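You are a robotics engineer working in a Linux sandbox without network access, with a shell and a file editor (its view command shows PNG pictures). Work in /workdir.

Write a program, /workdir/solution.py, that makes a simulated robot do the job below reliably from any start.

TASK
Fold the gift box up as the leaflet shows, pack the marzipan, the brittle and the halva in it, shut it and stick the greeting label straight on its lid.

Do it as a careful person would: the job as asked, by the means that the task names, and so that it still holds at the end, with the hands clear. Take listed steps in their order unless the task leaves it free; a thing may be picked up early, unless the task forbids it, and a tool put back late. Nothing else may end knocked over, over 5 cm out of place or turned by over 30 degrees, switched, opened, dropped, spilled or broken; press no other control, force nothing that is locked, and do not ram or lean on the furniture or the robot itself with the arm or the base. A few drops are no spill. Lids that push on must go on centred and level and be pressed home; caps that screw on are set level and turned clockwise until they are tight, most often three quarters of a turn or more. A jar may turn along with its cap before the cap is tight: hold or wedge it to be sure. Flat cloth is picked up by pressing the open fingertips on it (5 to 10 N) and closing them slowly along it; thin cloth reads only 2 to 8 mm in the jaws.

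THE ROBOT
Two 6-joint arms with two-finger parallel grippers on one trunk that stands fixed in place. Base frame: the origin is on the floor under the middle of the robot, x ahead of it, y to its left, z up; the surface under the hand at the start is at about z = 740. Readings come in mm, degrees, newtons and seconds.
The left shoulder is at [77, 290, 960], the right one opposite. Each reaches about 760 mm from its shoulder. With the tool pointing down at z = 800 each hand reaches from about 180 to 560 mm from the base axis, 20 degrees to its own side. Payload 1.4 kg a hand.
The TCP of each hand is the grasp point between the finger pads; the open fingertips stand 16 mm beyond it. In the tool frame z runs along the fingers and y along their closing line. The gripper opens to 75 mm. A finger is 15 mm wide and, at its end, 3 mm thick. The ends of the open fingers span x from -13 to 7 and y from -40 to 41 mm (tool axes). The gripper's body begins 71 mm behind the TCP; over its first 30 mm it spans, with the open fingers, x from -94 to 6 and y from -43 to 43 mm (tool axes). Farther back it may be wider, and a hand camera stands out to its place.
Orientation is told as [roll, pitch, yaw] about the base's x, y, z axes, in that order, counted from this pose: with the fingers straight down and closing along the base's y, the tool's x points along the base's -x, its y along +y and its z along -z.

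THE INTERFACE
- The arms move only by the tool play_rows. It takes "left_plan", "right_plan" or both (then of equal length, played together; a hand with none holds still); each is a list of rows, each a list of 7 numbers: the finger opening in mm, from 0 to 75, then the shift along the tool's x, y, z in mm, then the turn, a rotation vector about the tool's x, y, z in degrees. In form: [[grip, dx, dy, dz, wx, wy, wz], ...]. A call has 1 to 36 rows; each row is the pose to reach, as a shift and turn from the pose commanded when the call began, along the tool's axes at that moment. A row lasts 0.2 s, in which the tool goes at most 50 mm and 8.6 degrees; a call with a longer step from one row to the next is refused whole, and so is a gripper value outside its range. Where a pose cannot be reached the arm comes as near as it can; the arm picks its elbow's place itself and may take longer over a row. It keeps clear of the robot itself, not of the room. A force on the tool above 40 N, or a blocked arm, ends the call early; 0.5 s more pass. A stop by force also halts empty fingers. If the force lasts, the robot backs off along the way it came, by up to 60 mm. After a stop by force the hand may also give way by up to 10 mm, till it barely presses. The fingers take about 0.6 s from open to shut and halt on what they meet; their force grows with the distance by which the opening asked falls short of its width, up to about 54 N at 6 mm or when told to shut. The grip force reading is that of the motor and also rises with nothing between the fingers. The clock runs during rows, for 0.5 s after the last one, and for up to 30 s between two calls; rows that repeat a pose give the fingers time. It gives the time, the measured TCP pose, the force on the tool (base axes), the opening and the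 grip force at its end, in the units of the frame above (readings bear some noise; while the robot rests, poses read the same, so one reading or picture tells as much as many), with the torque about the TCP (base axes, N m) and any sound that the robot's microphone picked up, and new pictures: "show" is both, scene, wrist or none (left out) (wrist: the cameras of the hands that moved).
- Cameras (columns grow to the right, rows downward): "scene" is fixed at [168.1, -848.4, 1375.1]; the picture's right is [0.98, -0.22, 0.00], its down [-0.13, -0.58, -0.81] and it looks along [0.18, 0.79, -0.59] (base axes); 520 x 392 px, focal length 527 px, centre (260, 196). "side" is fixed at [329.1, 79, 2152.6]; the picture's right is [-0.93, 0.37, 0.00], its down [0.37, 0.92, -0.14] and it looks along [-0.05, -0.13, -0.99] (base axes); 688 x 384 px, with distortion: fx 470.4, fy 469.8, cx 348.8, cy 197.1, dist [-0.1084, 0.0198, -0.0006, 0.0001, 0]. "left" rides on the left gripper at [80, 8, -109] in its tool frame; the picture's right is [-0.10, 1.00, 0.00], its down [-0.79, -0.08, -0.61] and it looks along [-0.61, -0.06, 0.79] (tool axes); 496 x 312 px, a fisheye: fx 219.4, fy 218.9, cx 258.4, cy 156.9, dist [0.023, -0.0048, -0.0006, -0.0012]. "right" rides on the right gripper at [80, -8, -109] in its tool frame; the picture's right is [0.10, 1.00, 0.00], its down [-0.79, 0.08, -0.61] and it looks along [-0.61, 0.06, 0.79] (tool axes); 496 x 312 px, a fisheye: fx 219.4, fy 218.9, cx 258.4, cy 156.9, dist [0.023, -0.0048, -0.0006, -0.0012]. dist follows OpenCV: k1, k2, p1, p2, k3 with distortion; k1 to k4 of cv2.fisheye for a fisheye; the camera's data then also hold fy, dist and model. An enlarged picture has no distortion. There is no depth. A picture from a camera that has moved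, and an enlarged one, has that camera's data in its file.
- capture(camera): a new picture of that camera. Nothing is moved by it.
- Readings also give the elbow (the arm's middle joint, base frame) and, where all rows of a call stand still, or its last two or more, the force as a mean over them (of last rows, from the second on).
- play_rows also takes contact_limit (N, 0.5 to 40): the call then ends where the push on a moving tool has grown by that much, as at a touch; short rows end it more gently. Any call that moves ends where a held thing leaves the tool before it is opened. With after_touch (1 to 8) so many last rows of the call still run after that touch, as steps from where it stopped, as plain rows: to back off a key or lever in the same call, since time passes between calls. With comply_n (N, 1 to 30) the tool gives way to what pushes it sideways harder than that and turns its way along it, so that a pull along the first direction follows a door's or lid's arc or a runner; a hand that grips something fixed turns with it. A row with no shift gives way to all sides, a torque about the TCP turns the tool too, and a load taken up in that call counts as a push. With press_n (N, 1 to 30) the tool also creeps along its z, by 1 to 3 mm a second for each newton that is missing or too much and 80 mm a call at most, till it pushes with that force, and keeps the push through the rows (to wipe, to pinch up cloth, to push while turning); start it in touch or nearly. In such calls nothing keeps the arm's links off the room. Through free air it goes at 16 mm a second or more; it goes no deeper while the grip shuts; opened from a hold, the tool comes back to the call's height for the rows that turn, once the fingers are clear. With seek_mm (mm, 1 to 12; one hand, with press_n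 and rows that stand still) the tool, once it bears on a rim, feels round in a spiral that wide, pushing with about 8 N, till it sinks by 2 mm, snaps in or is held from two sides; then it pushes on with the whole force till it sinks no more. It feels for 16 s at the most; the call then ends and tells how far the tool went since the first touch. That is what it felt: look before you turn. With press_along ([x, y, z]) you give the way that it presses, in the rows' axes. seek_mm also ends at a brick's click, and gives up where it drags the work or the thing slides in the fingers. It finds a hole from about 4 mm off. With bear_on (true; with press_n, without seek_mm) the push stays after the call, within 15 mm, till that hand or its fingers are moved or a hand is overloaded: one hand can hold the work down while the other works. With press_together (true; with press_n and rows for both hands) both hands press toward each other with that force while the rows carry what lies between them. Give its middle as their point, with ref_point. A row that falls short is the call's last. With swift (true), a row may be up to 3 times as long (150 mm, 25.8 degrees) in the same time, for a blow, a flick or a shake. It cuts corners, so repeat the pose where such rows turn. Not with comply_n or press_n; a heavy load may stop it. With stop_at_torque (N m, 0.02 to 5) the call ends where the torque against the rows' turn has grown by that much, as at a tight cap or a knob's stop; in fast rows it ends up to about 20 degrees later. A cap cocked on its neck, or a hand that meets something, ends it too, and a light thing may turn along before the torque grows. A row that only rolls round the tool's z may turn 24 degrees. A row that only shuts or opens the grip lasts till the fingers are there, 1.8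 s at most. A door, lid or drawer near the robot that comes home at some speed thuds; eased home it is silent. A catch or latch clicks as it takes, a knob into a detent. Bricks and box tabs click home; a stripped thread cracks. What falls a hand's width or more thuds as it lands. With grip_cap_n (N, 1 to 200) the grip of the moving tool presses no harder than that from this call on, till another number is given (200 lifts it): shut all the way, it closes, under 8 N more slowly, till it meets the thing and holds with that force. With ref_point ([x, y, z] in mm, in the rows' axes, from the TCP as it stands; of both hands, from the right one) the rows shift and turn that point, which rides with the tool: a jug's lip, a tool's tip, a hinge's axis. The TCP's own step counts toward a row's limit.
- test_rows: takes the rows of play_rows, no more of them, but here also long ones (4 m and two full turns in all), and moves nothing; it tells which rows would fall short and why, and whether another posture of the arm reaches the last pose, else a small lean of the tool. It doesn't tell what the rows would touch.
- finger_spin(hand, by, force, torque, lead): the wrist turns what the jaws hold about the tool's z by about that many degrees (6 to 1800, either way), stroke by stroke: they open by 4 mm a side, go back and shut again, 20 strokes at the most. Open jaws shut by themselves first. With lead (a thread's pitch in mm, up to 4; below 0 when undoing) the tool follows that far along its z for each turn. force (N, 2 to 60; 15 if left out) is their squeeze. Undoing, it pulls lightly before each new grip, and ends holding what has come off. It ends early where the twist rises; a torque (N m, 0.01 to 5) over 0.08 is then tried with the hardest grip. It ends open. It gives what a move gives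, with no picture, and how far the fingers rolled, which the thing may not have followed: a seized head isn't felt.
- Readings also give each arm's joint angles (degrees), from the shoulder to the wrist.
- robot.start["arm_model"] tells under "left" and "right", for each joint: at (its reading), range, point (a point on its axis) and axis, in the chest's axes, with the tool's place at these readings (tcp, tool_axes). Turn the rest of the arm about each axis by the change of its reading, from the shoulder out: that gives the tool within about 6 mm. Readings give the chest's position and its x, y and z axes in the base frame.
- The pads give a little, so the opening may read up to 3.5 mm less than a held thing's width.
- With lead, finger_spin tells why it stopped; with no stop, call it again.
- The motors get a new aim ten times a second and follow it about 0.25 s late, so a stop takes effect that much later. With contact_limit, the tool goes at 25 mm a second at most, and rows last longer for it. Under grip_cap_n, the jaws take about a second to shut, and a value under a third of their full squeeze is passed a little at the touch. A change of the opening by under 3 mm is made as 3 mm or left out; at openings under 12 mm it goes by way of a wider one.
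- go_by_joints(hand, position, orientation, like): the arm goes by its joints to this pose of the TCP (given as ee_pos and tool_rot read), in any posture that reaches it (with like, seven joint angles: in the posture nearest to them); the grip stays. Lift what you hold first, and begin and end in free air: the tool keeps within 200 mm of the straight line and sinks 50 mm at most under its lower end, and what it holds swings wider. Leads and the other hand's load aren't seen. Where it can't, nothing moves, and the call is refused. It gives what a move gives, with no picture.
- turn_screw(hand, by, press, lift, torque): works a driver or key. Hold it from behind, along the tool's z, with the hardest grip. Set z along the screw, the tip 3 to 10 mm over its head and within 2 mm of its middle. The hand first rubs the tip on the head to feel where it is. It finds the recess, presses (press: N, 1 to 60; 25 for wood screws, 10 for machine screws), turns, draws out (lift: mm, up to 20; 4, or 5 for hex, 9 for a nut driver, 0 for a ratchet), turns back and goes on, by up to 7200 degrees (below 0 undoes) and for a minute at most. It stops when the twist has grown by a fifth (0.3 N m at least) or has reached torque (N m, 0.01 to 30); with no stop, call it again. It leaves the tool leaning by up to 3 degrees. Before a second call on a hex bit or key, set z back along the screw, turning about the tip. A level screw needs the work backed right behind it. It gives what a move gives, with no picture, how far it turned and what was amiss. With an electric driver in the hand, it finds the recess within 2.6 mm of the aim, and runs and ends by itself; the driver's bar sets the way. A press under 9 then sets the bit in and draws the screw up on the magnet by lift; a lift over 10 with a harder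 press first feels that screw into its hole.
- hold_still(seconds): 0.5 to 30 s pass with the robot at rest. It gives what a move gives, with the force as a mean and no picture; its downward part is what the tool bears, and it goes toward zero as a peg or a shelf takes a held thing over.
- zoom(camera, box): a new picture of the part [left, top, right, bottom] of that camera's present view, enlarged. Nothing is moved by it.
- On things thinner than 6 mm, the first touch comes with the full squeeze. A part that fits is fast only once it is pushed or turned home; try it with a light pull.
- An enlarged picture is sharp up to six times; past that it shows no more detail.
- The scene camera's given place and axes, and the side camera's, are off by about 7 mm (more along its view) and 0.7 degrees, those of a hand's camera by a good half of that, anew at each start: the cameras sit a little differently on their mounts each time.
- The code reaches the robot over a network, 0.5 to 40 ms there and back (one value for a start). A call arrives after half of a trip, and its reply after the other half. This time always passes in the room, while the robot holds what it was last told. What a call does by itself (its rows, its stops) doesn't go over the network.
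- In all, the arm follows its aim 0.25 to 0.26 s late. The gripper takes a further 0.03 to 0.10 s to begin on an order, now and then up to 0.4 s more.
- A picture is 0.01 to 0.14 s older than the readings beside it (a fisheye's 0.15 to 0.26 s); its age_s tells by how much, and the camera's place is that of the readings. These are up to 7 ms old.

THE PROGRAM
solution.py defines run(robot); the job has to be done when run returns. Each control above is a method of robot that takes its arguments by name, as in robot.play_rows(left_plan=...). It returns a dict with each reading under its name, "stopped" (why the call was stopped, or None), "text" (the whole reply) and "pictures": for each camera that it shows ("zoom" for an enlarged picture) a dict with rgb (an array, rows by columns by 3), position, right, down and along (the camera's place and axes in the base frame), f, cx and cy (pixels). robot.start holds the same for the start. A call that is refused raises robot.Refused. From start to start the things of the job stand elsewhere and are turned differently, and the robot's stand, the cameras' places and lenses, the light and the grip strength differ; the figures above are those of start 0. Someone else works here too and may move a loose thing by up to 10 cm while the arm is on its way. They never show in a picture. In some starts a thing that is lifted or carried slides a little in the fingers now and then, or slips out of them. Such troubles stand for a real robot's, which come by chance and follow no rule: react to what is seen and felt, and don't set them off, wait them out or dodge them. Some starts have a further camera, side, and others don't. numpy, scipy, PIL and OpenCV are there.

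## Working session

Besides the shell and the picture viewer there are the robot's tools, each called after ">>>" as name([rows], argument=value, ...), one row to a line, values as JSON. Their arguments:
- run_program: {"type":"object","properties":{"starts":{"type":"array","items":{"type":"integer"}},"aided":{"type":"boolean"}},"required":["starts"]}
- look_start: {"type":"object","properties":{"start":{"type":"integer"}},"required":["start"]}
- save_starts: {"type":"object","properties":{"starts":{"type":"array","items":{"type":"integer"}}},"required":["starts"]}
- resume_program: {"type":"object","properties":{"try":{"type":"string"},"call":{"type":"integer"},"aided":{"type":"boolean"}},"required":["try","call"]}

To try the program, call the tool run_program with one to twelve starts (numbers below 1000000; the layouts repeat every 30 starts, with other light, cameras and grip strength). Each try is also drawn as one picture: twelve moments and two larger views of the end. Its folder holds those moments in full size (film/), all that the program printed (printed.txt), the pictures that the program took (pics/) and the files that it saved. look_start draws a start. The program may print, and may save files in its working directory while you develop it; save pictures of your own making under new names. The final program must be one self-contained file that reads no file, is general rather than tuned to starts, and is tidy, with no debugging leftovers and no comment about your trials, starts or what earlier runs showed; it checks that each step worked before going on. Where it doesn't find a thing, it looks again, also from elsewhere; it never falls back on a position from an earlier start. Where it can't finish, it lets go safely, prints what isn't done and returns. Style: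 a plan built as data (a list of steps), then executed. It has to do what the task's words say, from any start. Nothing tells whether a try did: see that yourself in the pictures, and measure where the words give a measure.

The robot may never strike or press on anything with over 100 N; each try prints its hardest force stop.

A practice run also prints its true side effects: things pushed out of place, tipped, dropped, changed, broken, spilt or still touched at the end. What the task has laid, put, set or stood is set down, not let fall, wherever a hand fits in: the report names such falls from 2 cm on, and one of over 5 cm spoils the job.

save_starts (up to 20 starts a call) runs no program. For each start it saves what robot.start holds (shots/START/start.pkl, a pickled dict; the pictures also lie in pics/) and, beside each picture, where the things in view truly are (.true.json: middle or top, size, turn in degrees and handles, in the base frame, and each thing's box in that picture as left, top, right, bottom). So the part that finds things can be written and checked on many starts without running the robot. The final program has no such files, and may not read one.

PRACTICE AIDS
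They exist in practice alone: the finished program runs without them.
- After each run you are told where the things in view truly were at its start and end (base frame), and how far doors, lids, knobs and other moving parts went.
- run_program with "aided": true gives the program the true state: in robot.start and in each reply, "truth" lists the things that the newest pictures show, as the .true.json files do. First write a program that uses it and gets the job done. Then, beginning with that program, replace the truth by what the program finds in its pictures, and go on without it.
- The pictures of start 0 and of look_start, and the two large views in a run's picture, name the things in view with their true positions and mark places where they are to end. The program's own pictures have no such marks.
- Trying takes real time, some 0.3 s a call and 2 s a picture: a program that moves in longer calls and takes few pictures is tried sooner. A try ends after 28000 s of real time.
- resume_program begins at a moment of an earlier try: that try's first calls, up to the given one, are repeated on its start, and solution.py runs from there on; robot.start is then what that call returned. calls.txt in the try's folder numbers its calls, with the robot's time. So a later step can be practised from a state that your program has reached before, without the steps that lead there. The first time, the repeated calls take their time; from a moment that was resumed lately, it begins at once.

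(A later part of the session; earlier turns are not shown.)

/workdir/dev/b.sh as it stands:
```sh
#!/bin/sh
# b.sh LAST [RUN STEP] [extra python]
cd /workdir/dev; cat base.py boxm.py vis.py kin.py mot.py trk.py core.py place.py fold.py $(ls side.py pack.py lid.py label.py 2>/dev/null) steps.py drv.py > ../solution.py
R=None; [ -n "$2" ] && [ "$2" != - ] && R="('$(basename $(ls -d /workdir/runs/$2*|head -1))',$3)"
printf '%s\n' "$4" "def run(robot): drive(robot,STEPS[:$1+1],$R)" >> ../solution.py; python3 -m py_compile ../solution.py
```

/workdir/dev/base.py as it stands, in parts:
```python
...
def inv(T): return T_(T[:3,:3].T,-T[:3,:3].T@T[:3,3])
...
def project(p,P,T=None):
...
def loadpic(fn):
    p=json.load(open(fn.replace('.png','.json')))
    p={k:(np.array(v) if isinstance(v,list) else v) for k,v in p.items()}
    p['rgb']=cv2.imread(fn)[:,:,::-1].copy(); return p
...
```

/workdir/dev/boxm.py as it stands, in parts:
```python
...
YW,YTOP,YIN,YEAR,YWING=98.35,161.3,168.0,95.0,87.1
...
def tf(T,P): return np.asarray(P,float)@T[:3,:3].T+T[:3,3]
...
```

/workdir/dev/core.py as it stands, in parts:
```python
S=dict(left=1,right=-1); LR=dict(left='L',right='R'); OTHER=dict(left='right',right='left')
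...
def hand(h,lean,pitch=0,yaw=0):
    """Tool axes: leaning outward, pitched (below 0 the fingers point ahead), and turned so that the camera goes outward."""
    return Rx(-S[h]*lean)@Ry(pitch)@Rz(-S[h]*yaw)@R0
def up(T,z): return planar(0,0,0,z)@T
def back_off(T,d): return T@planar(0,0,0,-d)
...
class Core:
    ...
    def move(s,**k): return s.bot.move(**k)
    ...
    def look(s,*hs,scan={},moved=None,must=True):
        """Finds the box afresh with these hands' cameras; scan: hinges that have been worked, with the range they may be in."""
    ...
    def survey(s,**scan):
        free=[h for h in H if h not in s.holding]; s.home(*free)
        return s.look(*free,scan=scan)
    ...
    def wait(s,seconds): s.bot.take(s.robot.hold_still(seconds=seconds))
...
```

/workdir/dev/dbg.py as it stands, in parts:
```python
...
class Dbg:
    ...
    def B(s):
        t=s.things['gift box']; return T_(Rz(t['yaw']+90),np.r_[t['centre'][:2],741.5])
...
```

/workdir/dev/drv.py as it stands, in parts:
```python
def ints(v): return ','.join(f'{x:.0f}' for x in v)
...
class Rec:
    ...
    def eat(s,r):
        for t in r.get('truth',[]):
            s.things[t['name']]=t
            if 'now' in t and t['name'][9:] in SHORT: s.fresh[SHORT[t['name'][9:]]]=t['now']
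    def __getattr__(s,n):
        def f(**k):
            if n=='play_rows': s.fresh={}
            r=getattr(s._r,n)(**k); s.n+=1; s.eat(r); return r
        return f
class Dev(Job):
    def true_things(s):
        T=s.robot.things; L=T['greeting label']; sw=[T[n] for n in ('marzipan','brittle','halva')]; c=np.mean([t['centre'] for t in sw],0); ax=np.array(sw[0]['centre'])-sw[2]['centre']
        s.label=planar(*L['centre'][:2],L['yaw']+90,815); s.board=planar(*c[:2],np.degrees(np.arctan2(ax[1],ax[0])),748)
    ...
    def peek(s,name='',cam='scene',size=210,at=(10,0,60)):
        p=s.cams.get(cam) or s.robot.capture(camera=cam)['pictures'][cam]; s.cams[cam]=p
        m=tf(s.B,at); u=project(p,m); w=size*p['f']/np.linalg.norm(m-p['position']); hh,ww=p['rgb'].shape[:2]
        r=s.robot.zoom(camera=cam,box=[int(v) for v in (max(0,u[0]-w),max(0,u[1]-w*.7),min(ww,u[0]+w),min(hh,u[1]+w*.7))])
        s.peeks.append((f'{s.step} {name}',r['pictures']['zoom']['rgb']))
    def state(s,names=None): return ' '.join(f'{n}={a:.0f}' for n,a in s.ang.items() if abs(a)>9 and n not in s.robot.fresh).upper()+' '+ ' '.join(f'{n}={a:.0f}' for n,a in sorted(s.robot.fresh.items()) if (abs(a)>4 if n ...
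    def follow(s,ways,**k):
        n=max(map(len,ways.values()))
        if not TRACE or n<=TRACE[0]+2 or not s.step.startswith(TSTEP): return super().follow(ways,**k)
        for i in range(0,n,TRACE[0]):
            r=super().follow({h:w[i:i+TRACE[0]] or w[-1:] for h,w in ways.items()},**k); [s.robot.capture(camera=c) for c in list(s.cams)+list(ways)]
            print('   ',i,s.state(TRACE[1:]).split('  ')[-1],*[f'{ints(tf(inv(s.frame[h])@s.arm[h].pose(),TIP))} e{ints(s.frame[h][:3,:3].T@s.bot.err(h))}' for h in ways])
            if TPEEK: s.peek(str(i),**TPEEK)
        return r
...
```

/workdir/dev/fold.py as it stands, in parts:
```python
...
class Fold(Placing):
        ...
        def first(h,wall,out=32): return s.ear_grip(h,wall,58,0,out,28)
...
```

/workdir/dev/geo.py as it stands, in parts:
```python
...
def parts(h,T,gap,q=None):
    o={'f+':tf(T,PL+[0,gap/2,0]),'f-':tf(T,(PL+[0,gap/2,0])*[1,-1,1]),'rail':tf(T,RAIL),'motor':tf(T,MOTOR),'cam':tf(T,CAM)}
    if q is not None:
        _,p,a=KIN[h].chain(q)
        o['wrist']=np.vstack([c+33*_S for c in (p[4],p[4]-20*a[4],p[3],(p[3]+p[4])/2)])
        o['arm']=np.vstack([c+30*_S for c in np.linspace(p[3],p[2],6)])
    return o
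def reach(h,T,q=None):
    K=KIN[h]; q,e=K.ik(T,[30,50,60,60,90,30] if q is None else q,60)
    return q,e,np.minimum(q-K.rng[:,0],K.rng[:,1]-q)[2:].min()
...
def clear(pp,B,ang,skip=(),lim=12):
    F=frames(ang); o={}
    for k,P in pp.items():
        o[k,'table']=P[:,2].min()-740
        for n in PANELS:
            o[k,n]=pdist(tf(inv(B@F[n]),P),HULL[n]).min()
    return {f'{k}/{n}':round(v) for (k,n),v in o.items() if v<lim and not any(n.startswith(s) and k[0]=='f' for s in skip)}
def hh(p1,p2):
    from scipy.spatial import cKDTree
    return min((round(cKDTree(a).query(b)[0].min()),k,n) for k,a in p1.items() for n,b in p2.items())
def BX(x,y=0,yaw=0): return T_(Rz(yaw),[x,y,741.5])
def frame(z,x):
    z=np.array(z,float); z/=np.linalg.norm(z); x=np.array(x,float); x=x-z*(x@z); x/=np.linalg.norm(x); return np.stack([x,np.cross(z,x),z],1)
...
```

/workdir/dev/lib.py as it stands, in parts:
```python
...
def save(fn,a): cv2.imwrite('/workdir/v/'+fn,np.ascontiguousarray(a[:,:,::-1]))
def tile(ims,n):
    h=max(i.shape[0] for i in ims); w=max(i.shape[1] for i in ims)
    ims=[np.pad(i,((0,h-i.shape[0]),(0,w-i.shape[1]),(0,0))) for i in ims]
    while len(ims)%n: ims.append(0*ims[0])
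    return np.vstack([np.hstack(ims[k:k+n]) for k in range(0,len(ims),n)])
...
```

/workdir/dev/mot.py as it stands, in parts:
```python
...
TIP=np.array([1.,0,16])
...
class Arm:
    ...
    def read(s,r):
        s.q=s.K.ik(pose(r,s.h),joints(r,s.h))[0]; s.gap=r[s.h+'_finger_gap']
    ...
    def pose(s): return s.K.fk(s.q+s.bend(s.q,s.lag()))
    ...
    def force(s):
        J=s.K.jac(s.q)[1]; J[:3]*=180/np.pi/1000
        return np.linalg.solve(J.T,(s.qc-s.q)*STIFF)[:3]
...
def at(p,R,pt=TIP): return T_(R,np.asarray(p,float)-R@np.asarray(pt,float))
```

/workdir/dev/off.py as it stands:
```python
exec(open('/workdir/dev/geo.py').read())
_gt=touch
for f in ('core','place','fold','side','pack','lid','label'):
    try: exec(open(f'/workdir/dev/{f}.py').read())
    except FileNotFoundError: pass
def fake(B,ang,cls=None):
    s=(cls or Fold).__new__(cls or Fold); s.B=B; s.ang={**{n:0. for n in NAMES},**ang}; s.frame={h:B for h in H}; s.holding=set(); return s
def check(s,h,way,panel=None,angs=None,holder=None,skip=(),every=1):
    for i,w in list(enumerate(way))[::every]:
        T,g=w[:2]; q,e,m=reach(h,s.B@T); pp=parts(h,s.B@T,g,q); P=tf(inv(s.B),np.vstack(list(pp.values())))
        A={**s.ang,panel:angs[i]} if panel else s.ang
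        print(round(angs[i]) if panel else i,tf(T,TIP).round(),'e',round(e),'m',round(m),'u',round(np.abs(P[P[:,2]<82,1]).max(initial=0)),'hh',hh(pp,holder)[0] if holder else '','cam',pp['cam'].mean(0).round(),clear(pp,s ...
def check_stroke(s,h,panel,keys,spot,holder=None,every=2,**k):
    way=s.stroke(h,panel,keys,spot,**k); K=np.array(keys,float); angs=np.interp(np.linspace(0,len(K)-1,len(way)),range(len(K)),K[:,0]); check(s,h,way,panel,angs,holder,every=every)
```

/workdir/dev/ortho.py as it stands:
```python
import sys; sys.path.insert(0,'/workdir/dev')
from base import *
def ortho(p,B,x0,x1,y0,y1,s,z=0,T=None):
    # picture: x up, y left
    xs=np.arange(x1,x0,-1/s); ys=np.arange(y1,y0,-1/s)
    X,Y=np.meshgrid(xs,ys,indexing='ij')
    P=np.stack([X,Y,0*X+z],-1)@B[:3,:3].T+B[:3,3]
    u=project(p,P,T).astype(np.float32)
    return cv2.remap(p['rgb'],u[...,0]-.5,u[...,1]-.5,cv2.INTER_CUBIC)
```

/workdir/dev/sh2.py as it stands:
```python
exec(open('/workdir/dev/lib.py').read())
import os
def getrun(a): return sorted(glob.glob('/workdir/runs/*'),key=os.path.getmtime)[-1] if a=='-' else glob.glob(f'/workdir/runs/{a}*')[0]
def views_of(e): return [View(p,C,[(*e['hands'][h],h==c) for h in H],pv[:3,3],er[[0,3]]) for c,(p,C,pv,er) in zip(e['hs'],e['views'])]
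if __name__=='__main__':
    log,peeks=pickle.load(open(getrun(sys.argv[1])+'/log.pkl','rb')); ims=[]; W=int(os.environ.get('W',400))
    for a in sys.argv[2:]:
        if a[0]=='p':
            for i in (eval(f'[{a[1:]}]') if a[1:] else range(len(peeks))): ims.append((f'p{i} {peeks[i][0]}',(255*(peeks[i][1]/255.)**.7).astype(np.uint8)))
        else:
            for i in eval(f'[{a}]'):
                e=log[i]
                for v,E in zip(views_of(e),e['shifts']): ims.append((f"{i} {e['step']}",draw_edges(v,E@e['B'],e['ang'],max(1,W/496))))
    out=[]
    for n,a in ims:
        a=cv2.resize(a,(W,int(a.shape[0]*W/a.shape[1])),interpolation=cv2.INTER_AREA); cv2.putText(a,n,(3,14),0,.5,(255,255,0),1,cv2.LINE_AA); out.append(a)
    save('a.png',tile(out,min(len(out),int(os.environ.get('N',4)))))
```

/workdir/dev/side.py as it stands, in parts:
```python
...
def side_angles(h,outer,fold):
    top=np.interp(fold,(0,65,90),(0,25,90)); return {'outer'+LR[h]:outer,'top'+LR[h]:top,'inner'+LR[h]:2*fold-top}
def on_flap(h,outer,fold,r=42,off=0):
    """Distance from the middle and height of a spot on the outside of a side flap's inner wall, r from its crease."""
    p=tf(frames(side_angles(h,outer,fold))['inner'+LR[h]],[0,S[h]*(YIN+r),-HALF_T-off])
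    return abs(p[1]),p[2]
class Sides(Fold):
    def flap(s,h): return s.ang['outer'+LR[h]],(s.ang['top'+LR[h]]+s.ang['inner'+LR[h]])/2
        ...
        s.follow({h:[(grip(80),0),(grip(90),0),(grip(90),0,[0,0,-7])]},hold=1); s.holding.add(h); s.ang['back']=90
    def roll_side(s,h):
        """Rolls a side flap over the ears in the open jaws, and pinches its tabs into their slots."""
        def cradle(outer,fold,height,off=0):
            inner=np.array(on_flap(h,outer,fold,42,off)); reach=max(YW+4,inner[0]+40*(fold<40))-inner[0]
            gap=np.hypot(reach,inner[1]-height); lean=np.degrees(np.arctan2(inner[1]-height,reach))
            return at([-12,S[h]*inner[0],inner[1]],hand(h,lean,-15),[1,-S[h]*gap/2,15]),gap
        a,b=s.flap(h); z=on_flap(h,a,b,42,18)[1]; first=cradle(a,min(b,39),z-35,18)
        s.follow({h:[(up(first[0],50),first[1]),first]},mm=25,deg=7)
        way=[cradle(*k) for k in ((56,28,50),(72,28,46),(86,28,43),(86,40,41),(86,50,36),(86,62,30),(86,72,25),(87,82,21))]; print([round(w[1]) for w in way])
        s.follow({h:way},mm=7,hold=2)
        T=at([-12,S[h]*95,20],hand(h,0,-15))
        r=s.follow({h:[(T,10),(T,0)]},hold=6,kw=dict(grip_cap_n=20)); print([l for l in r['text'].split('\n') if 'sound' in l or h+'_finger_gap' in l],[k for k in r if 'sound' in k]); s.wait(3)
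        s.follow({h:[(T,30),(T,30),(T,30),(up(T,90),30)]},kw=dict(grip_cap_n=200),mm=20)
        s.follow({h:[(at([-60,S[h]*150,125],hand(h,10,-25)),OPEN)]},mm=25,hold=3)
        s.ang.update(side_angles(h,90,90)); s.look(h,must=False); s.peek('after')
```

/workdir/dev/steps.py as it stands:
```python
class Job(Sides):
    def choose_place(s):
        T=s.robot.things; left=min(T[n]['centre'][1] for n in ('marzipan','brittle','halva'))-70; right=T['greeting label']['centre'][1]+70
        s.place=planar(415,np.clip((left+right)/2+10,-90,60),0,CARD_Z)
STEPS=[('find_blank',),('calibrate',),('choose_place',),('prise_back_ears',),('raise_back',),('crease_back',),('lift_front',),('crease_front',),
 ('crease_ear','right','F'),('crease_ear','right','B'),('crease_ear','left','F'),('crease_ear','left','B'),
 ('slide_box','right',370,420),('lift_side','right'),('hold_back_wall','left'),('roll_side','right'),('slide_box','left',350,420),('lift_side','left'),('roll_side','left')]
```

>>> resume_program(try="061_start7", call=154, aided=true)

```text
start 7: the program ran to its end; ended at 412 s after 69 calls; force stops 0; side effects: eid box left back ear is still touched; picture: runs/062_start7/film.png
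truly, at the start (base frame, mm): gift box middle [317.0, -31.0, 741.0], turned -97.0 degrees; marzipan middle [570.0, 432.0, 757.0], turned 165.0 degrees; gift box inside top [321.0, -31.0, 743.0], turned -97.0 degrees; brittle middle [555.0, 351.0, 756.0], turned 169.0 degrees; halva middle [539.0, 271.0, 757.0], turned 173.0 degrees; greeting label middle [469.0, -362.0, 815.0], turned -106.0 degrees; gift box front wall middle [225.0, -19.0, 741.0], turned to 0.0 degrees (shut 90.0, open 0.0); gift box right front ear middle [211.0, -140.0, 741.0], turned to -0.0 degrees (shut 90.0, open 0.0); gift box right outer wall middle [301.0, -160.0, 741.0], turned to 0.0 degrees (shut 90.0, open 0.0); gift box right wall top middle [296.0, -194.0, 741.0], turned to 0.0 degrees (shut 90.0, open 0.0); gift box back wall middle [410.0, -43.0, 741.0], turned to -0.0 degrees (shut 90.0, open 0.0); gift box right back ear middle [393.0, -164.0, 741.0], turned to 0.0 degrees (shut 90.0, open 0.0); gift box left front ear middle [242.0, 102.0, 741.0], turned to -0.0 degrees (shut 90.0, open 0.0); gift box right inner wall middle [292.0, -228.0, 741.0], turned to 0.0 degrees (shut 90.0, open 0.0); gift box left outer wall middle [334.0, 98.0, 741.0], turned to 0.0 degrees (shut 90.0, open 0.0); gift box left wall top middle [339.0, 133.0, 741.0], turned to 0.0 degrees (shut 90.0, open 0.0)
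truly, at the end (base frame, mm): gift box middle [371.0, 9.0, 741.0], turned -86.0 degrees; marzipan middle [570.0, 432.0, 757.0], turned 165.0 degrees; gift box inside top [375.0, 9.0, 743.0], turned -86.0 degrees; brittle middle [555.0, 351.0, 756.0], turned 169.0 degrees; halva middle [539.0, 271.0, 757.0], turned 173.0 degrees; greeting label middle [469.0, -362.0, 815.0], turned -106.0 degrees; gift box left back ear middle [398.0, 107.0, 771.0], turned to 87.3 degrees (shut 90.0, open 0.0); gift box left outer wall middle [362.0, 139.0, 742.0], turned to 0.4 degrees (shut 90.0, open 0.0); gift box left front ear middle [326.0, 101.0, 775.0], turned to 88.6 degrees (shut 90.0, open 0.0); gift box left wall top middle [359.0, 173.0, 742.0], turned to 0.6 degrees (shut 90.0, open 0.0); gift box left lid wing middle [425.0, 124.0, 865.0], turned to 0.0 degrees (shut 90.0, open 0.0); gift box left inner wall middle [357.0, 208.0, 743.0], turned to 0.4 degrees (shut 90.0, open 0.0); gift box back wall middle [432.0, 13.0, 773.0], turned to 90.8 degrees (shut 90.0, open 0.0); gift box right inner wall middle [379.0, -102.0, 811.0], turned to 71.1 degrees (shut 90.0, open 0.0); gift box right wall top middle [381.0, -129.0, 794.0], turned to 30.6 degrees (shut 90.0, open 0.0); gift box front wall middle [305.0, 4.0, 772.0], turned to 81.6 degrees (shut 90.0, open 0.0)
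truly, parts that move: gift box front wall turns from 90 (shut) to 0 (open) degrees: 0 at the start, 0 to 86.9 on the way, 81.6 at the end; gift box right front ear turns from 90 (shut) to 0 (open) degrees: -0 at the start, -1.1 to 143.7 on the way, 84.2 at the end; gift box right outer wall turns from 90 (shut) to 0 (open) degrees: 0 at the start, 0 to 90.5 on the way, 51.4 at the end; gift box right wall top turns from 90 (shut) to 0 (open) degrees: 0 at the start, 0 to 58.3 on the way, 30.6 at the end; gift box back wall turns from 90 (shut) to 0 (open) degrees: -0 at the start, -0 to 90.8 on the way, 90.8 at the end; gift box right back ear turns from 90 (shut) to 0 (open) degrees: 0 at the start, 0 to 147.2 on the way, 89.9 at the end; gift box left front ear turns from 90 (shut) to 0 (open) degrees: -0 at the start, -1.1 to 151.4 on the way, 88.6 at the end; gift box right inner wall turns from 90 (shut) to 0 (open) degrees: 0 at the start, 0 to 123.2 on the way, 71.1 at the end
   to 370,10,0
  look#0 lr 1302 0.94 d7,-6,-0
12 slide_box right 370 420 @ 167 368,10,1,0 FRONT=82 BACK=69 earBL=87 earBR=86 earFL=89 earFR=82
  look#3 l 258 0.85 d8,-8,-1
  look#4 r 336 0.94 d8,-6,-1
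   held  back=70 earBL=87 earBR=86 earFL=89 earFR=82 front=82 innerR=57 topR=34 e-5,7,-1 e0,-6,8
   held  back=70 earBL=87 earBR=86 earFL=89 earFR=83 front=81 innerR=20 outerR=61 topR=12 e-5,6,-1 e-0,-4,-7
  look#5 r 456 0.74 d7,-5,-1 innerR=37(30) topR=9(16)
13 lift_side right @ 188 369,9,1,0 OUTERR=38 EARBR=86 back=70 earBL=87 earFL=89 earFR=83 front=81 innerR=30 topR=16
  look#6 l 609 0.91 d9,-6,-1 innerR=36(30) topR=9(16)
14 hold_back_wall left @ 193 367,10,2,0 OUTERR=33 EARFR=83 EARBR=87 back=90 earBL=89 earFL=89 front=81 innerR=30 topR=16
[62, 68, 67, 57, 53, 43, 34, 22]
    0 FRONT=82 BACK=90 earBR=88 earFR=84 innerR=43 outerR=64 topR=24 -15,-115,71 e-3,-2,-2
    2 FRONT=82 BACK=90 earBR=89 earFR=88 innerR=49 outerR=85 topR=27 -12,-78,65 e-0,3,4
    4 FRONT=82 BACK=90 earBR=90 earFR=92 innerR=73 outerR=90 topR=41 -9,-75,47 e2,7,8
    6 FRONT=82 BACK=90 earBR=90 earFR=90 innerR=114 outerR=90 topR=42 -8,-81,33 e4,10,11
['right_finger_gap: 9.9'] []
   held FRONT=82 BACK=90 earBL=89 earBR=90 earFL=89 earFR=90 innerR=121 outerR=90 topR=58 e-5,2,-1 e4,9,9
  look#7 r 423 0.60 d9,-6,-2 innerR=90(71) topR=90(31)
15 roll_side right @ 223 371,9,4,0 OUTERR=90 EARFR=83 EARBR=87 back=91 earBL=87 earFL=89 front=82 innerR=71 topR=31
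```

```bash
cd /workdir; python3 - <<'E'
p='/workdir/dev/side.py'; t=open(p).read()
i=t.index("        r=s.follow({h:[(T,10),(T,0)]}")
t=t[:i]+'''        s.follow({h:[(T,10),(T,0)]},hold=6,kw=dict(grip_cap_n=20))
    def exp(s,h):
        def say(n): s.robot.capture(camera='scene'); s.robot.capture(camera=h); print(n,s.state(['outerR','topR','innerR','front']),s.arm[h].gap,ints(tf(inv(s.frame[h])@s.arm[h].pose(),TIP)),ints(s.arm[h].force()))
        T=at([-12,S[h]*95,20],hand(h,0,-15))
        for cap,F in ((20,15),(20,28),(10,20),(10,28),(5,15)):
            s.follow({h:[(T,0,[0,0,-F])]},hold=8,kw=dict(grip_cap_n=cap)); say((cap,F))
            s.follow({h:[(T,0)]},hold=2)
        s.peek('x',size=130,at=(0,-95,40))
'''
open(p,'w').write(t)
p='/workdir/dev/drv.py'; t=open(p).read()
t=t.replace("r=getattr(s._r,n)(**k); s.n+=1; s.eat(r); return r","""r=getattr(s._r,n)(**k); s.n+=1; s.eat(r)
            for l in r['text'].split('\\n'):
                if any(w in l.lower() for w in ('sound','click','heard','microphone','thud')): print('   SOUND',s.n,l[:100],[q for q in r if 'sound' in q or 'hear' in q])
            return r""")
open(p,'w').write(t)
p='/workdir/dev/steps.py'; t=open(p).read()
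t=t.replace("('roll_side','right'),","('roll_side','right'),('exp','right'),")
open(p,'w').write(t)
E
dev/b.sh 16 062 14
```

```text
(no output)
```

>>> resume_program(try="062_start7", call=193, aided=true)

```text
start 7: the program ran to its end; ended at 432 s after 24 calls; force stops 0; side effects: eid box left back ear is still touched; eid box right side is still touched; eid box right inner is still touched; eid box flap is still touched; picture: runs/063_start7/film.png
truly, at the start (base frame, mm): gift box middle [317.0, -31.0, 741.0], turned -97.0 degrees; marzipan middle [570.0, 432.0, 757.0], turned 165.0 degrees; gift box inside top [321.0, -31.0, 743.0], turned -97.0 degrees; brittle middle [555.0, 351.0, 756.0], turned 169.0 degrees; halva middle [539.0, 271.0, 757.0], turned 173.0 degrees; greeting label middle [469.0, -362.0, 815.0], turned -106.0 degrees; gift box front wall middle [225.0, -19.0, 741.0], turned to 0.0 degrees (shut 90.0, open 0.0); gift box right front ear middle [211.0, -140.0, 741.0], turned to -0.0 degrees (shut 90.0, open 0.0); gift box right outer wall middle [301.0, -160.0, 741.0], turned to 0.0 degrees (shut 90.0, open 0.0); gift box right wall top middle [296.0, -194.0, 741.0], turned to 0.0 degrees (shut 90.0, open 0.0); gift box back wall middle [410.0, -43.0, 741.0], turned to -0.0 degrees (shut 90.0, open 0.0); gift box right back ear middle [393.0, -164.0, 741.0], turned to 0.0 degrees (shut 90.0, open 0.0); gift box left front ear middle [242.0, 102.0, 741.0], turned to -0.0 degrees (shut 90.0, open 0.0); gift box right inner wall middle [292.0, -228.0, 741.0], turned to 0.0 degrees (shut 90.0, open 0.0); gift box left outer wall middle [334.0, 98.0, 741.0], turned to 0.0 degrees (shut 90.0, open 0.0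); gift box left wall top middle [339.0, 133.0, 741.0], turned to 0.0 degrees (shut 90.0, open 0.0)
truly, at the end (base frame, mm): gift box middle [368.0, 12.0, 741.0], turned -88.0 degrees; marzipan middle [570.0, 432.0, 757.0], turned 165.0 degrees; gift box inside top [372.0, 12.0, 743.0], turned -88.0 degrees; brittle middle [555.0, 351.0, 756.0], turned 169.0 degrees; halva middle [539.0, 271.0, 757.0], turned 173.0 degrees; greeting label middle [469.0, -362.0, 815.0], turned -106.0 degrees; gift box right inner wall middle [371.0, -80.0, 776.0], turned to 116.0 degrees (shut 90.0, open 0.0); gift box right outer wall middle [372.0, -86.0, 773.0], turned to 90.2 degrees (shut 90.0, open 0.0); gift box left back ear middle [398.0, 108.0, 771.0], turned to 89.5 degrees (shut 90.0, open 0.0); gift box right wall top middle [371.0, -83.0, 806.0], turned to 63.8 degrees (shut 90.0, open 0.0); gift box right front ear middle [333.0, -85.0, 775.0], turned to 89.8 degrees (shut 90.0, open 0.0); gift box right back ear middle [405.0, -82.0, 771.0], turned to 89.8 degrees (shut 90.0, open 0.0); gift box left front ear middle [326.0, 106.0, 775.0], turned to 88.6 degrees (shut 90.0, open 0.0); gift box left outer wall middle [363.0, 142.0, 742.0], turned to 0.3 degrees (shut 90.0, open 0.0); gift box left wall top middle [362.0, 177.0, 742.0], turned to 0.6 degrees (shut 90.0, open 0.0); gift box left lid wing middle [430.0, 125.0, 865.0], turned to 0.0 degrees (shut 90.0, open 0.0)
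truly, parts that move: gift box front wall turns from 90 (shut) to 0 (open) degrees: 0 at the start, 0 to 86.9 on the way, 81.1 at the end; gift box right front ear turns from 90 (shut) to 0 (open) degrees: -0 at the start, -0 to 90 on the way, 89.8 at the end; gift box right outer wall turns from 90 (shut) to 0 (open) degrees: 0 at the start, 0 to 90.5 on the way, 90.2 at the end; gift box right wall top turns from 90 (shut) to 0 (open) degrees: 0 at the start, 0 to 63.8 on the way, 63.8 at the end; gift box back wall turns from 90 (shut) to 0 (open) degrees: -0 at the start, -0 to 90.4 on the way, 90.4 at the end; gift box right back ear turns from 90 (shut) to 0 (open) degrees: 0 at the start, 0 to 90 on the way, 89.8 at the end; gift box left front ear turns from 90 (shut) to 0 (open) degrees: -0 at the start, -0 to 89 on the way, 88.6 at the end; gift box right inner wall turns from 90 (shut) to 0 (open) degrees: 0 at the start, 0 to 123.3 on the way, 116 at the end
[62, 68, 67, 57, 53, 43, 34, 22]
15 roll_side right @ 196 368,12,2,0 FRONT=82 BACK=90 earBL=90 earBR=90 earFL=89 earFR=90 innerR=123 outerR=90 topR=55
(20, 15) FRONT=82 BACK=90 innerR=120 outerR=90 topR=60 8.7 -11,-89,27 1,-3,-23
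(20, 28) FRONT=82 BACK=90 innerR=118 outerR=90 topR=62 8.7 -15,-90,22 1,-3,-34
(10, 20) FRONT=82 BACK=90 innerR=118 outerR=90 topR=62 8.7 -14,-90,22 2,-2,-25
(10, 28) FRONT=82 BACK=90 innerR=116 outerR=90 topR=63 8.7 -15,-91,21 1,-3,-32
(5, 15) FRONT=82 BACK=90 innerR=116 outerR=90 topR=64 8.7 -11,-88,26 3,-1,-22
16 exp right @ 217 368,12,2,0 FRONT=82 BACK=90 earBL=90 earBR=90 earFL=89 earFR=90 innerR=116 outerR=90 topR=64
```

```bash
cd /workdir; cat > /tmp/t.py <<'E'
exec(open('/workdir/dev/off.py').read())
ang=dict(front=82,back=88,earFL=89,earBL=89,earFR=90,earBR=90,outerR=90,topR=60,innerR=120)
s=fake(BX(368,12),ang)
for zt,pa in ((20,-15),(34,-15),(66,-15)):
  A=at([-12,-95,zt],hand('right',0,pa,0)); q,e,m=reach('right',s.B@A); pA=parts('right',s.B@A,9,q)
  for lean,p in ((50,-20),(56,-20),(62,-20)):
    check(s,'left',[(at([-5,-87,4],hand('left',lean,p,0)),0)],holder=pA)
E
python3 /tmp/t.py
```

```text
0 [ -5. -87.   4.] e 0 m 48 u 90 hh 7 cam [243.   4. 812.] {'f+/table': 3, 'f+/base': 0, 'f+/back': 1, 'f+/lid': 1, 'f+/outerR': 9, 'f+/innerR': 4, 'f+/earFR': 8, 'f+/earBR': 10, 'f-/table': 5, 'f-/base': 2, 'f-/back': 1, 'f-/lid': 1, 'f-/outerR': 7, 'f-/innerR': 2, 'f-/earFR': 5, 'f-/earBR': 8, 'rail/back': 5, 'rail/lid': 6}
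0 [ -5. -87.   4.] e 0 m 37 u 89 hh 10 cam [243.  11. 803.] {'f+/table': 3, 'f+/base': 0, 'f+/back': 0, 'f+/lid': 4, 'f+/outerR': 9, 'f+/innerR': 4, 'f+/earFR': 8, 'f+/earBR': 11, 'f-/table': 5, 'f-/base': 2, 'f-/back': 0, 'f-/lid': 1, 'f-/outerR': 8, 'f-/innerR': 2, 'f-/earFR': 5, 'f-/earBR': 9, 'rail/table': 12, 'rail/base': 9, 'rail/back': 5, 'rail/lid': 6}
0 [ -5. -87.   4.] e 0 m 27 u 115 hh 11 cam [243.  16. 794.] {'f+/table': 2, 'f+/base': -1, 'f+/back': 0, 'f+/lid': 10, 'f+/outerR': 9, 'f+/innerR': 4, 'f+/earFR': 8, 'f+/earBR': 11, 'f-/table': 5, 'f-/base': 2, 'f-/back': 0, 'f-/lid': 6, 'f-/outerR': 8, 'f-/innerR': 2, 'f-/earFR': 6, 'f-/earBR': 9, 'rail/table': 3, 'rail/base': 0, 'rail/back': 4, 'rail/lid': 6, 'motor/earFL': 8, 'cam/front': 1}
0 [ -5. -87.   4.] e 0 m 48 u 90 hh 15 cam [243.   4. 812.] {'f+/table': 3, 'f+/base': 0, 'f+/back': 1, 'f+/lid': 1, 'f+/outerR': 9, 'f+/innerR': 4, 'f+/earFR': 8, 'f+/earBR': 10, 'f-/table': 5, 'f-/base': 2, 'f-/back': 1, 'f-/lid': 1, 'f-/outerR': 7, 'f-/innerR': 2, 'f-/earFR': 5, 'f-/earBR': 8, 'rail/back': 5, 'rail/lid': 6}
0 [ -5. -87.   4.] e 0 m 37 u 89 hh 19 cam [243.  11. 803.] {'f+/table': 3, 'f+/base': 0, 'f+/back': 0, 'f+/lid': 4, 'f+/outerR': 9, 'f+/innerR': 4, 'f+/earFR': 8, 'f+/earBR': 11, 'f-/table': 5, 'f-/base': 2, 'f-/back': 0, 'f-/lid': 1, 'f-/outerR': 8, 'f-/innerR': 2, 'f-/earFR': 5, 'f-/earBR': 9, 'rail/table': 12, 'rail/base': 9, 'rail/back': 5, 'rail/lid': 6}
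0 [ -5. -87.   4.] e 0 m 27 u 115 hh 21 cam [243.  16. 794.] {'f+/table': 2, 'f+/base': -1, 'f+/back': 0, 'f+/lid': 10, 'f+/outerR': 9, 'f+/innerR': 4, 'f+/earFR': 8, 'f+/earBR': 11, 'f-/table': 5, 'f-/base': 2, 'f-/back': 0, 'f-/lid': 6, 'f-/outerR': 8, 'f-/innerR': 2, 'f-/earFR': 6, 'f-/earBR': 9, 'rail/table': 3, 'rail/base': 0, 'rail/back': 4, 'rail/lid': 6, 'motor/earFL': 8, 'cam/front': 1}
0 [ -5. -87.   4.] e 0 m 48 u 90 hh 28 cam [243.   4. 812.] {'f+/table': 3, 'f+/base': 0, 'f+/back': 1, 'f+/lid': 1, 'f+/outerR': 9, 'f+/innerR': 4, 'f+/earFR': 8, 'f+/earBR': 10, 'f-/table': 5, 'f-/base': 2, 'f-/back': 1, 'f-/lid': 1, 'f-/outerR': 7, 'f-/innerR': 2, 'f-/earFR': 5, 'f-/earBR': 8, 'rail/back': 5, 'rail/lid': 6}
0 [ -5. -87.   4.] e 0 m 37 u 89 hh 38 cam [243.  11. 803.] {'f+/table': 3, 'f+/base': 0, 'f+/back': 0, 'f+/lid': 4, 'f+/outerR': 9, 'f+/innerR': 4, 'f+/earFR': 8, 'f+/earBR': 11, 'f-/table': 5, 'f-/base': 2, 'f-/back': 0, 'f-/lid': 1, 'f-/outerR': 8, 'f-/innerR': 2, 'f-/earFR': 5, 'f-/earBR': 9, 'rail/table': 12, 'rail/base': 9, 'rail/back': 5, 'rail/lid': 6}
0 [ -5. -87.   4.] e 0 m 27 u 115 hh 43 cam [243.  16. 794.] {'f+/table': 2, 'f+/base': -1, 'f+/back': 0, 'f+/lid': 10, 'f+/outerR': 9, 'f+/innerR': 4, 'f+/earFR': 8, 'f+/earBR': 11, 'f-/table': 5, 'f-/base': 2, 'f-/back': 0, 'f-/lid': 6, 'f-/outerR': 8, 'f-/innerR': 2, 'f-/earFR': 6, 'f-/earBR': 9, 'rail/table': 3, 'rail/base': 0, 'rail/back': 4, 'rail/lid': 6, 'motor/earFL': 8, 'cam/front': 1}
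```

```bash
cd /workdir; cat > /tmp/t.py <<'E'
exec(open('/workdir/dev/off.py').read())
ang=dict(front=80,back=85,earFL=89,earBL=89,earFR=90,earBR=90,outerR=90,topR=60,innerR=120)
s=fake(BX(368,12),ang); pA=[]
for x,y,zt,l,pa in ((-10,-88,34,22,-15),(-10,-93,66,0,-15)):
  A=at([x,y,zt],hand('right',l,pa,0)); q,e,m=reach('right',s.B@A); pA.append(parts('right',s.B@A,9,q))
out=[]
for x in (-35,-25,-10):
 for lean in (36,42,48):
  for p in (-30,-20,-10):
   for yw in (-15,0,20):
    T=s.B@at([x,-87,4],hand('left',lean,p,yw)); q,e,m=reach('left',T); pp=parts('left',T,0,q)
    c=clear(pp,s.B,s.ang,skip=('base','table','inner','outerR','earFR','earBR'),lim=40); c={k:v for k,v in c.items() if not k.endswith('table') or k[0]!='f'}
    d=[hh(pp,a)[0] for a in pA]; low=pp['f+'][:,2].min()-743
    out.append((min(min(c.values())+8,*d),x,lean,p,yw,d,min(c,key=c.get),min(c.values()),round(m),round(low)))
for o in sorted(out)[::-1][:8]: print(o)
E
python3 /tmp/t.py
```

```text
(17, -35, 48, -10, 0, [18, 26], 'rail/front', 9, 53, 0)
(16, -25, 48, -10, 0, [16, 25], 'f+/back', 8, 55, 0)
(15, -35, 42, -10, 0, [15, 16], 'rail/front', 11, 56, 1)
(14, -10, 48, -20, 0, [14, 24], 'f+/back', 9, 50, 0)
(14, -25, 42, -10, -15, [15, 17], 'rail/lid', 6, 52, 1)
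(13, -10, 48, -20, 20, [13, 17], 'rail/lid', 7, 51, -1)
(13, -10, 48, -20, -15, [13, 25], 'rail/front', 5, 46, 1)
(13, -25, 48, -10, -15, [18, 26], 'rail/lid', 5, 50, 1)
```

```bash
cd /workdir; python3 - <<'E'
p='/workdir/dev/side.py'; t=open(p).read()
i=t.index("    def roll_side(s,h):")
t=t[:i]+'''    def jaws(s,h,upper,lower,force=(0,0),x=0):
        """A waypoint with the two fingertips at these places (distance from the middle, height), pushing inward and down."""
        out,rise=lower[0]-upper[0],upper[1]-lower[1]; gap=np.hypot(out,rise)
        return at([x,S[h]*upper[0],upper[1]],hand(h,np.degrees(np.arctan2(rise,out)),-27),[1,-S[h]*gap/2,15]),gap,[0,-S[h]*force[0],-force[1]]
    def roll_side(s,h):
        """Stands a side's outer wall up with the lower finger, and folds the inner wall over the ears with the upper."""
        def cradle(outer,fold,height,off=0):
            upper=on_flap(h,outer,fold,42,off); return s.jaws(h,upper,(max(YW+4,upper[0]+40),height))
        a,b=s.flap(h); first=cradle(a,min(b,39),on_flap(h,a,b,42,18)[1]-35,18)
        s.follow({h:[(up(first[0],50),first[1]),first]},mm=25,deg=7)
        way=[cradle(*k) for k in ((56,28,50),(72,28,46),(86,28,43))]
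        way+=[s.jaws(h,*k) for k in (((68,80),(101,36),(0,1)),((71,67),(100,28),(0,3)),((74,54),(100,20),(0,5)),((74,54),(100,20),(0,7)))]
        s.follow({h:way},mm=7,hold=2); s.wait(1)
    def lock_side(s,h):
        """The other hand swings the inner wall down against the ears, and this one presses its tabs into their slots."""
        o=OTHER[h]; T=s.arm[o].goal; s.holding={h}
        s.move(mm=20,kw=dict(grip_cap_n=200),**{o:[(T,0),(T,30),(T,30),(back_off(T,75),30)]})
        def push(u,z,f=0): return at([-26,S[h]*u,z],hand(o,33,-20)),0,[0,S[h]*f,0]
        s.follow({o:[push(-40,120),push(25,85)]},mm=25,deg=7,hold=2); s.ang.update(side_angles(h,90,62)); s.look(o,must=False)
        s.follow({o:[push(45,55),push(54,38),push(64,29,1)]},mm=8)
        s.follow({o:[push(75,23,2),push(87,21,4),push(87,21,6)],h:[s.jaws(h,(78,57),(100,28),(2,4),10),s.jaws(h,(82,61),(100,36),(4,3),15),s.jaws(h,(82,61),(100,36),(6,3),15)]},mm=5,hold=2); s.wait(.5)
        for f in (12,20,28):
            s.follow({h:[s.jaws(h,(82,59),(100,34),(6,f),15)]},hold=3); s.wait(.5)
        s.follow({o:[push(87,21),push(60,35),push(20,90)],h:[s.jaws(h,(82,61),(100,36),x=15),s.jaws(h,(90,85),(112,55),x=15),s.jaws(h,(130,150),(160,115),x=15)]},mm=15)
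        s.holding=set(); s.ang.update(side_angles(h,90,90),back=88,front=88); s.survey()
'''
open(p,'w').write(t)
p='/workdir/dev/steps.py'; t=open(p).read()
t=t.replace("('exp','right'),","('lock_side','right'),").replace("('roll_side','left')]","('roll_side','left'),('lock_side','left')]")
open(p,'w').write(t)
E
cat > /tmp/t.py <<'E'
exec(open('/workdir/dev/off.py').read())
ang=dict(front=82,back=88,earFL=89,earBL=89,earFR=90,earBR=90,outerR=90,topR=60,innerR=120)
s=fake(BX(368,12),ang,Sides); h='right'
for A,b in ((s.jaws(h,(74,54),(100,20)),(54,38)),(s.jaws(h,(74,54),(100,20)),(64,29)),(s.jaws(h,(82,61),(100,36),x=15),(87,21))):
  q,e,m=reach('right',s.B@A[0]); pA=parts('right',s.B@A[0],A[1],q); check(s,h,[A],skip=('inner','outer','ear','top'))
  check(s,'left',[(at([-26,-b[0],b[1]],hand('left',33,-20,0)),0)],holder=pA,skip=('inner','outerR','ear','top'))
E
python3 /tmp/t.py
```

```text
0 [  0. -86.  36.] e 0 m 27 u 213 hh  cam [ 237. -144.  831.] {}
0 [-26. -54.  38.] e 0 m 50 u 57 hh 25 cam [222.  14. 866.] {}
0 [  0. -86.  36.] e 0 m 27 u 213 hh  cam [ 237. -144.  831.] {}
0 [-26. -64.  29.] e 0 m 52 u 67 hh 18 cam [222.   4. 857.] {'rail/front': 12}
0 [ 15. -90.  48.] e 0 m 30 u 210 hh  cam [ 252. -150.  841.] {'f+/wingR': 9}
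0 [-26. -87.  21.] e 0 m 56 u 90 hh 18 cam [222. -19. 849.] {'rail/front': 10}
```

```bash
cd /workdir; sed -i 's/at(\[-26,S\[h\]\*u,z\],hand(o,33,-20))/at([-22,S[h]*u,z],hand(o,33,-20))/' dev/side.py; dev/b.sh 16 062 14 "TSTEP='15'; TRACE=(2,'outerR','topR','innerR','earFR','earBR','front','back')"
```

```text
(no output)
```

>>> resume_program(try="062_start7", call=193, aided=true)

```text
start 7: the program ran to its end; ended at 429 s after 49 calls; force stops 0; side effects: none; picture: runs/064_start7/film.png
truly, at the start (base frame, mm): gift box middle [317.0, -31.0, 741.0], turned -97.0 degrees; marzipan middle [570.0, 432.0, 757.0], turned 165.0 degrees; gift box inside top [321.0, -31.0, 743.0], turned -97.0 degrees; brittle middle [555.0, 351.0, 756.0], turned 169.0 degrees; halva middle [539.0, 271.0, 757.0], turned 173.0 degrees; greeting label middle [469.0, -362.0, 815.0], turned -106.0 degrees; gift box front wall middle [225.0, -19.0, 741.0], turned to 0.0 degrees (shut 90.0, open 0.0); gift box right front ear middle [211.0, -140.0, 741.0], turned to -0.0 degrees (shut 90.0, open 0.0); gift box right outer wall middle [301.0, -160.0, 741.0], turned to 0.0 degrees (shut 90.0, open 0.0); gift box right wall top middle [296.0, -194.0, 741.0], turned to 0.0 degrees (shut 90.0, open 0.0); gift box back wall middle [410.0, -43.0, 741.0], turned to -0.0 degrees (shut 90.0, open 0.0); gift box right back ear middle [393.0, -164.0, 741.0], turned to 0.0 degrees (shut 90.0, open 0.0); gift box left front ear middle [242.0, 102.0, 741.0], turned to -0.0 degrees (shut 90.0, open 0.0); gift box right inner wall middle [292.0, -228.0, 741.0], turned to 0.0 degrees (shut 90.0, open 0.0); gift box left outer wall middle [334.0, 98.0, 741.0], turned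 to 0.0 degrees (shut 90.0, open 0.0); gift box left wall top middle [339.0, 133.0, 741.0], turned to 0.0 degrees (shut 90.0, open 0.0)
truly, at the end (base frame, mm): gift box middle [397.0, 13.0, 741.0], turned -94.0 degrees; marzipan middle [570.0, 432.0, 757.0], turned 165.0 degrees; gift box inside top [401.0, 12.0, 743.0], turned -94.0 degrees; brittle middle [555.0, 351.0, 756.0], turned 169.0 degrees; halva middle [539.0, 271.0, 757.0], turned 173.0 degrees; greeting label middle [469.0, -362.0, 815.0], turned -106.0 degrees; gift box right inner wall middle [390.0, -101.0, 815.0], turned to 65.7 degrees (shut 90.0, open 0.0); gift box right wall top middle [388.0, -126.0, 794.0], turned to 27.9 degrees (shut 90.0, open 0.0); gift box right lid wing middle [477.0, -103.0, 863.0], turned to -1.0 degrees (shut 90.0, open 0.0); gift box left lid wing middle [490.0, 117.0, 863.0], turned to 0.0 degrees (shut 90.0, open 0.0); gift box left front ear middle [364.0, 110.0, 776.0], turned to 88.5 degrees (shut 90.0, open 0.0); gift box right front ear middle [351.0, -83.0, 776.0], turned to 84.2 degrees (shut 90.0, open 0.0); gift box right outer wall middle [389.0, -105.0, 766.0], turned to 51.1 degrees (shut 90.0, open 0.0); gift box right back ear middle [431.0, -87.0, 777.0], turned to 86.0 degrees (shut 90.0, open 0.0); gift box left back ear middle [444.0, 108.0, 777.0], turned to 84.1 degrees (shut 90.0, open 0.0); gift box left wall top middle [407.0, 177.0, 742.0], turned to 0.2 degrees (shut 90.0, open 0.0)
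truly, parts that move: gift box front wall turns from 90 (shut) to 0 (open) degrees: 0 at the start, 0 to 81.1 on the way, 81 at the end; gift box right front ear turns from 90 (shut) to 0 (open) degrees: -0 at the start, -0 to 89.5 on the way, 84.2 at the end; gift box right outer wall turns from 90 (shut) to 0 (open) degrees: 0 at the start, 0 to 89.5 on the way, 51.1 at the end; gift box right wall top turns from 90 (shut) to 0 (open) degrees: 0 at the start, 0 to 50.3 on the way, 27.9 at the end; gift box back wall turns from 90 (shut) to 0 (open) degrees: -0 at the start, -0 to 90.4 on the way, 81 at the end; gift box right back ear turns from 90 (shut) to 0 (open) degrees: 0 at the start, 0 to 89.4 on the way, 86 at the end; gift box left front ear turns from 90 (shut) to 0 (open) degrees: -0 at the start, -0 to 88.7 on the way, 88.5 at the end; gift box right inner wall turns from 90 (shut) to 0 (open) degrees: 0 at the start, 0 to 111.7 on the way, 65.7 at the end
    0 FRONT=82 BACK=90 earBR=88 earFR=84 innerR=41 outerR=67 topR=23 -2,-115,70 e-3,-2,-3
    2 FRONT=82 BACK=90 earBR=89 earFR=88 innerR=52 outerR=83 topR=28 0,-84,59 e-0,0,2
    4 FRONT=82 BACK=90 earBR=89 earFR=89 innerR=82 outerR=86 topR=48 3,-86,37 e2,0,1
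    6 FRONT=82 BACK=90 earBR=89 earFR=89 innerR=83 outerR=86 topR=48 2,-85,36 e2,1,-0
   held FRONT=82 BACK=90 earBL=89 earBR=89 earFL=89 earFR=89 innerR=83 outerR=86 topR=48 e-5,1,-1 e2,1,-0
15 roll_side right @ 214 367,10,2,0 FRONT=82 BACK=90 earBL=89 earBR=89 earFL=89 earFR=89 innerR=83 outerR=86 topR=48
  look#0 l 476 0.89 d9,-5,-1 topR=25(48) innerR=101(84) earFR=83(89)
   held EARBR=87 back=81 earBL=87 earFL=89 earFR=89 front=81 innerR=111 outerR=90 topR=49 e-5,-14,10 e-5,-3,-10
   held EARBR=87 back=81 earBL=87 earFL=89 earFR=90 front=81 innerR=112 outerR=90 topR=48 e-6,-21,15 e-6,-3,-14
   held EARBR=87 back=81 earBL=87 earFL=89 earFR=89 front=81 innerR=111 outerR=89 topR=49 e-5,-25,19 e-9,-4,-19
   held EARBR=87 back=81 earBL=87 earFL=89 earFR=89 front=81 innerR=109 outerR=89 topR=50 e-3,-32,24 e-15,-6,-26
STOP stopped in row 10 (right hand): the held thing left the tool; the commanded pose is now the measured one
  look#1 lr 853 0.68 d8,-5,-1 innerR=90(66) topR=90(28) outerR=89(51)
16 lock_side right @ 242 397,13,-4,0 FRONT=82 BACK=78 earBL=84 earBR=86 earFL=88 earFR=84 innerR=66 outerR=51 topR=28
```

```bash
cd /workdir; W=400 N=3 python3 dev/sh2.py - p0,1,2,4 0; python3 - <<'E'
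import glob;print(sorted(glob.glob('/workdir/runs/064*/pics/*'))[-30:])
E
```

```text
['/workdir/runs/064_start7/pics/261_left.json', '/workdir/runs/064_start7/pics/261_left.png', '/workdir/runs/064_start7/pics/265_zoom.json', '/workdir/runs/064_start7/pics/265_zoom.png', '/workdir/runs/064_start7/pics/266_scene.json', '/workdir/runs/064_start7/pics/266_scene.png', '/workdir/runs/064_start7/pics/267_side.json', '/workdir/runs/064_start7/pics/267_side.png', '/workdir/runs/064_start7/pics/270_zoom.json', '/workdir/runs/064_start7/pics/270_zoom.png', '/workdir/runs/064_start7/pics/271_scene.json', '/workdir/runs/064_start7/pics/271_scene.png', '/workdir/runs/064_start7/pics/272_side.json', '/workdir/runs/064_start7/pics/272_side.png', '/workdir/runs/064_start7/pics/275_zoom.json', '/workdir/runs/064_start7/pics/275_zoom.png', '/workdir/runs/064_start7/pics/276_scene.json', '/workdir/runs/064_start7/pics/276_scene.png', '/workdir/runs/064_start7/pics/277_side.json', '/workdir/runs/064_start7/pics/277_side.png', '/workdir/runs/064_start7/pics/280_zoom.json', '/workdir/runs/064_start7/pics/280_zoom.png', '/workdir/runs/064_start7/pics/281_scene.json', '/workdir/runs/064_start7/pics/281_scene.png', '/workdir/runs/064_start7/pics/282_side.json', '/workdir/runs/064_start7/pics/282_side.png', '/workdir/runs/064_start7/pics/285_left.json', '/workdir/runs/064_start7/pics/285_left.png', '/workdir/runs/064_start7/pics/286_right.json', '/workdir/runs/064_start7/pics/286_right.png']
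```

View /workdir/v/a.png

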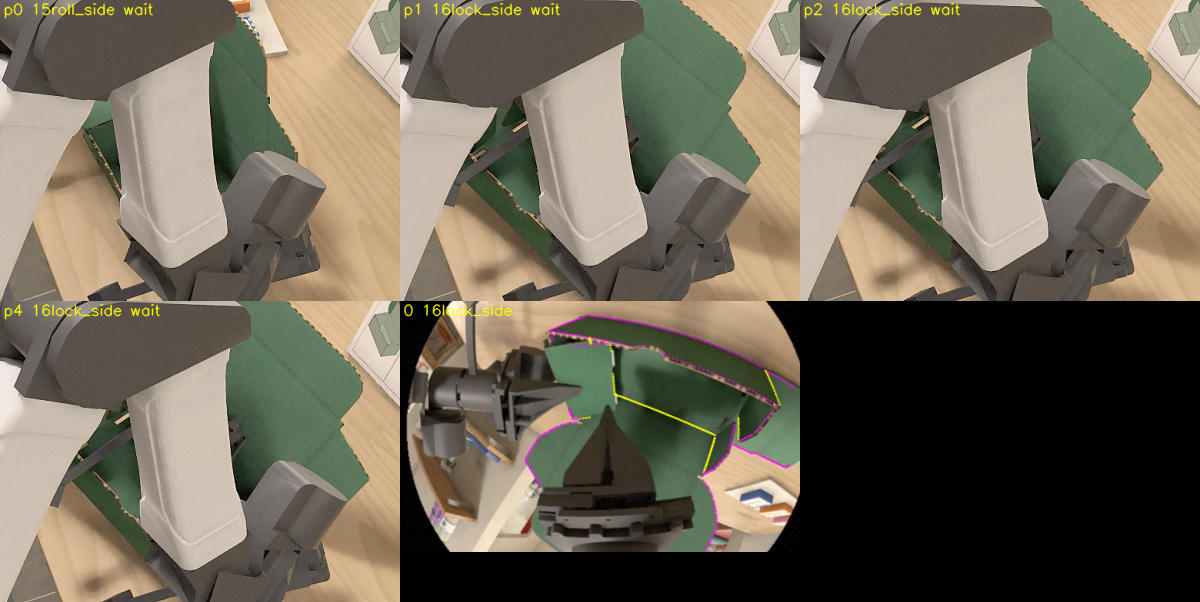

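```bash
cd /workdir; python3 - <<'E'
exec(open('dev/lib.py').read())
fs=sorted(glob.glob('runs/064*/pics/*_side.png'))
print(fs)
ims=[]
for f in (fs[-5],fs[-4],fs[-1]):
    p=loadpic(f); u=project(p,np.array([368,0,800.])).astype(int); ims.append(cv2.resize(p['rgb'][u[1]-80:u[1]+80,u[0]-100:u[0]+100],None,fx=2.2,fy=2.2,interpolation=cv2.INTER_CUBIC))
save('a.png',tile(ims,3))
E
sed -n '215,245p' runs/064*/calls.txt | cut -c1-200 | head -12; ls runs/064*/film
```

```text
['runs/064_start7/pics/241_side.png', 'runs/064_start7/pics/245_side.png', 'runs/064_start7/pics/249_side.png', 'runs/064_start7/pics/253_side.png', 'runs/064_start7/pics/258_side.png', 'runs/064_start7/pics/267_side.png', 'runs/064_start7/pics/272_side.png', 'runs/064_start7/pics/277_side.png', 'runs/064_start7/pics/282_side.png']
215 404.4 s play_rows
216 407.2 s play_rows
217 407.2 s capture
218 409.9 s play_rows
219 412.3 s play_rows
220 413.3 s hold_still
221 413.4 s zoom
222 413.4 s capture
223 413.4 s capture
224 415.2 s play_rows
225 416.2 s hold_still
226 416.2 s zoom
00_387s.png
01_395s.png
02_397s.png
03_399s.png
04_400s.png
05_402s.png
06_402s.png
07_413s.png
08_416s.png
09_419s.png
10_422s.png
11_429s.png
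```

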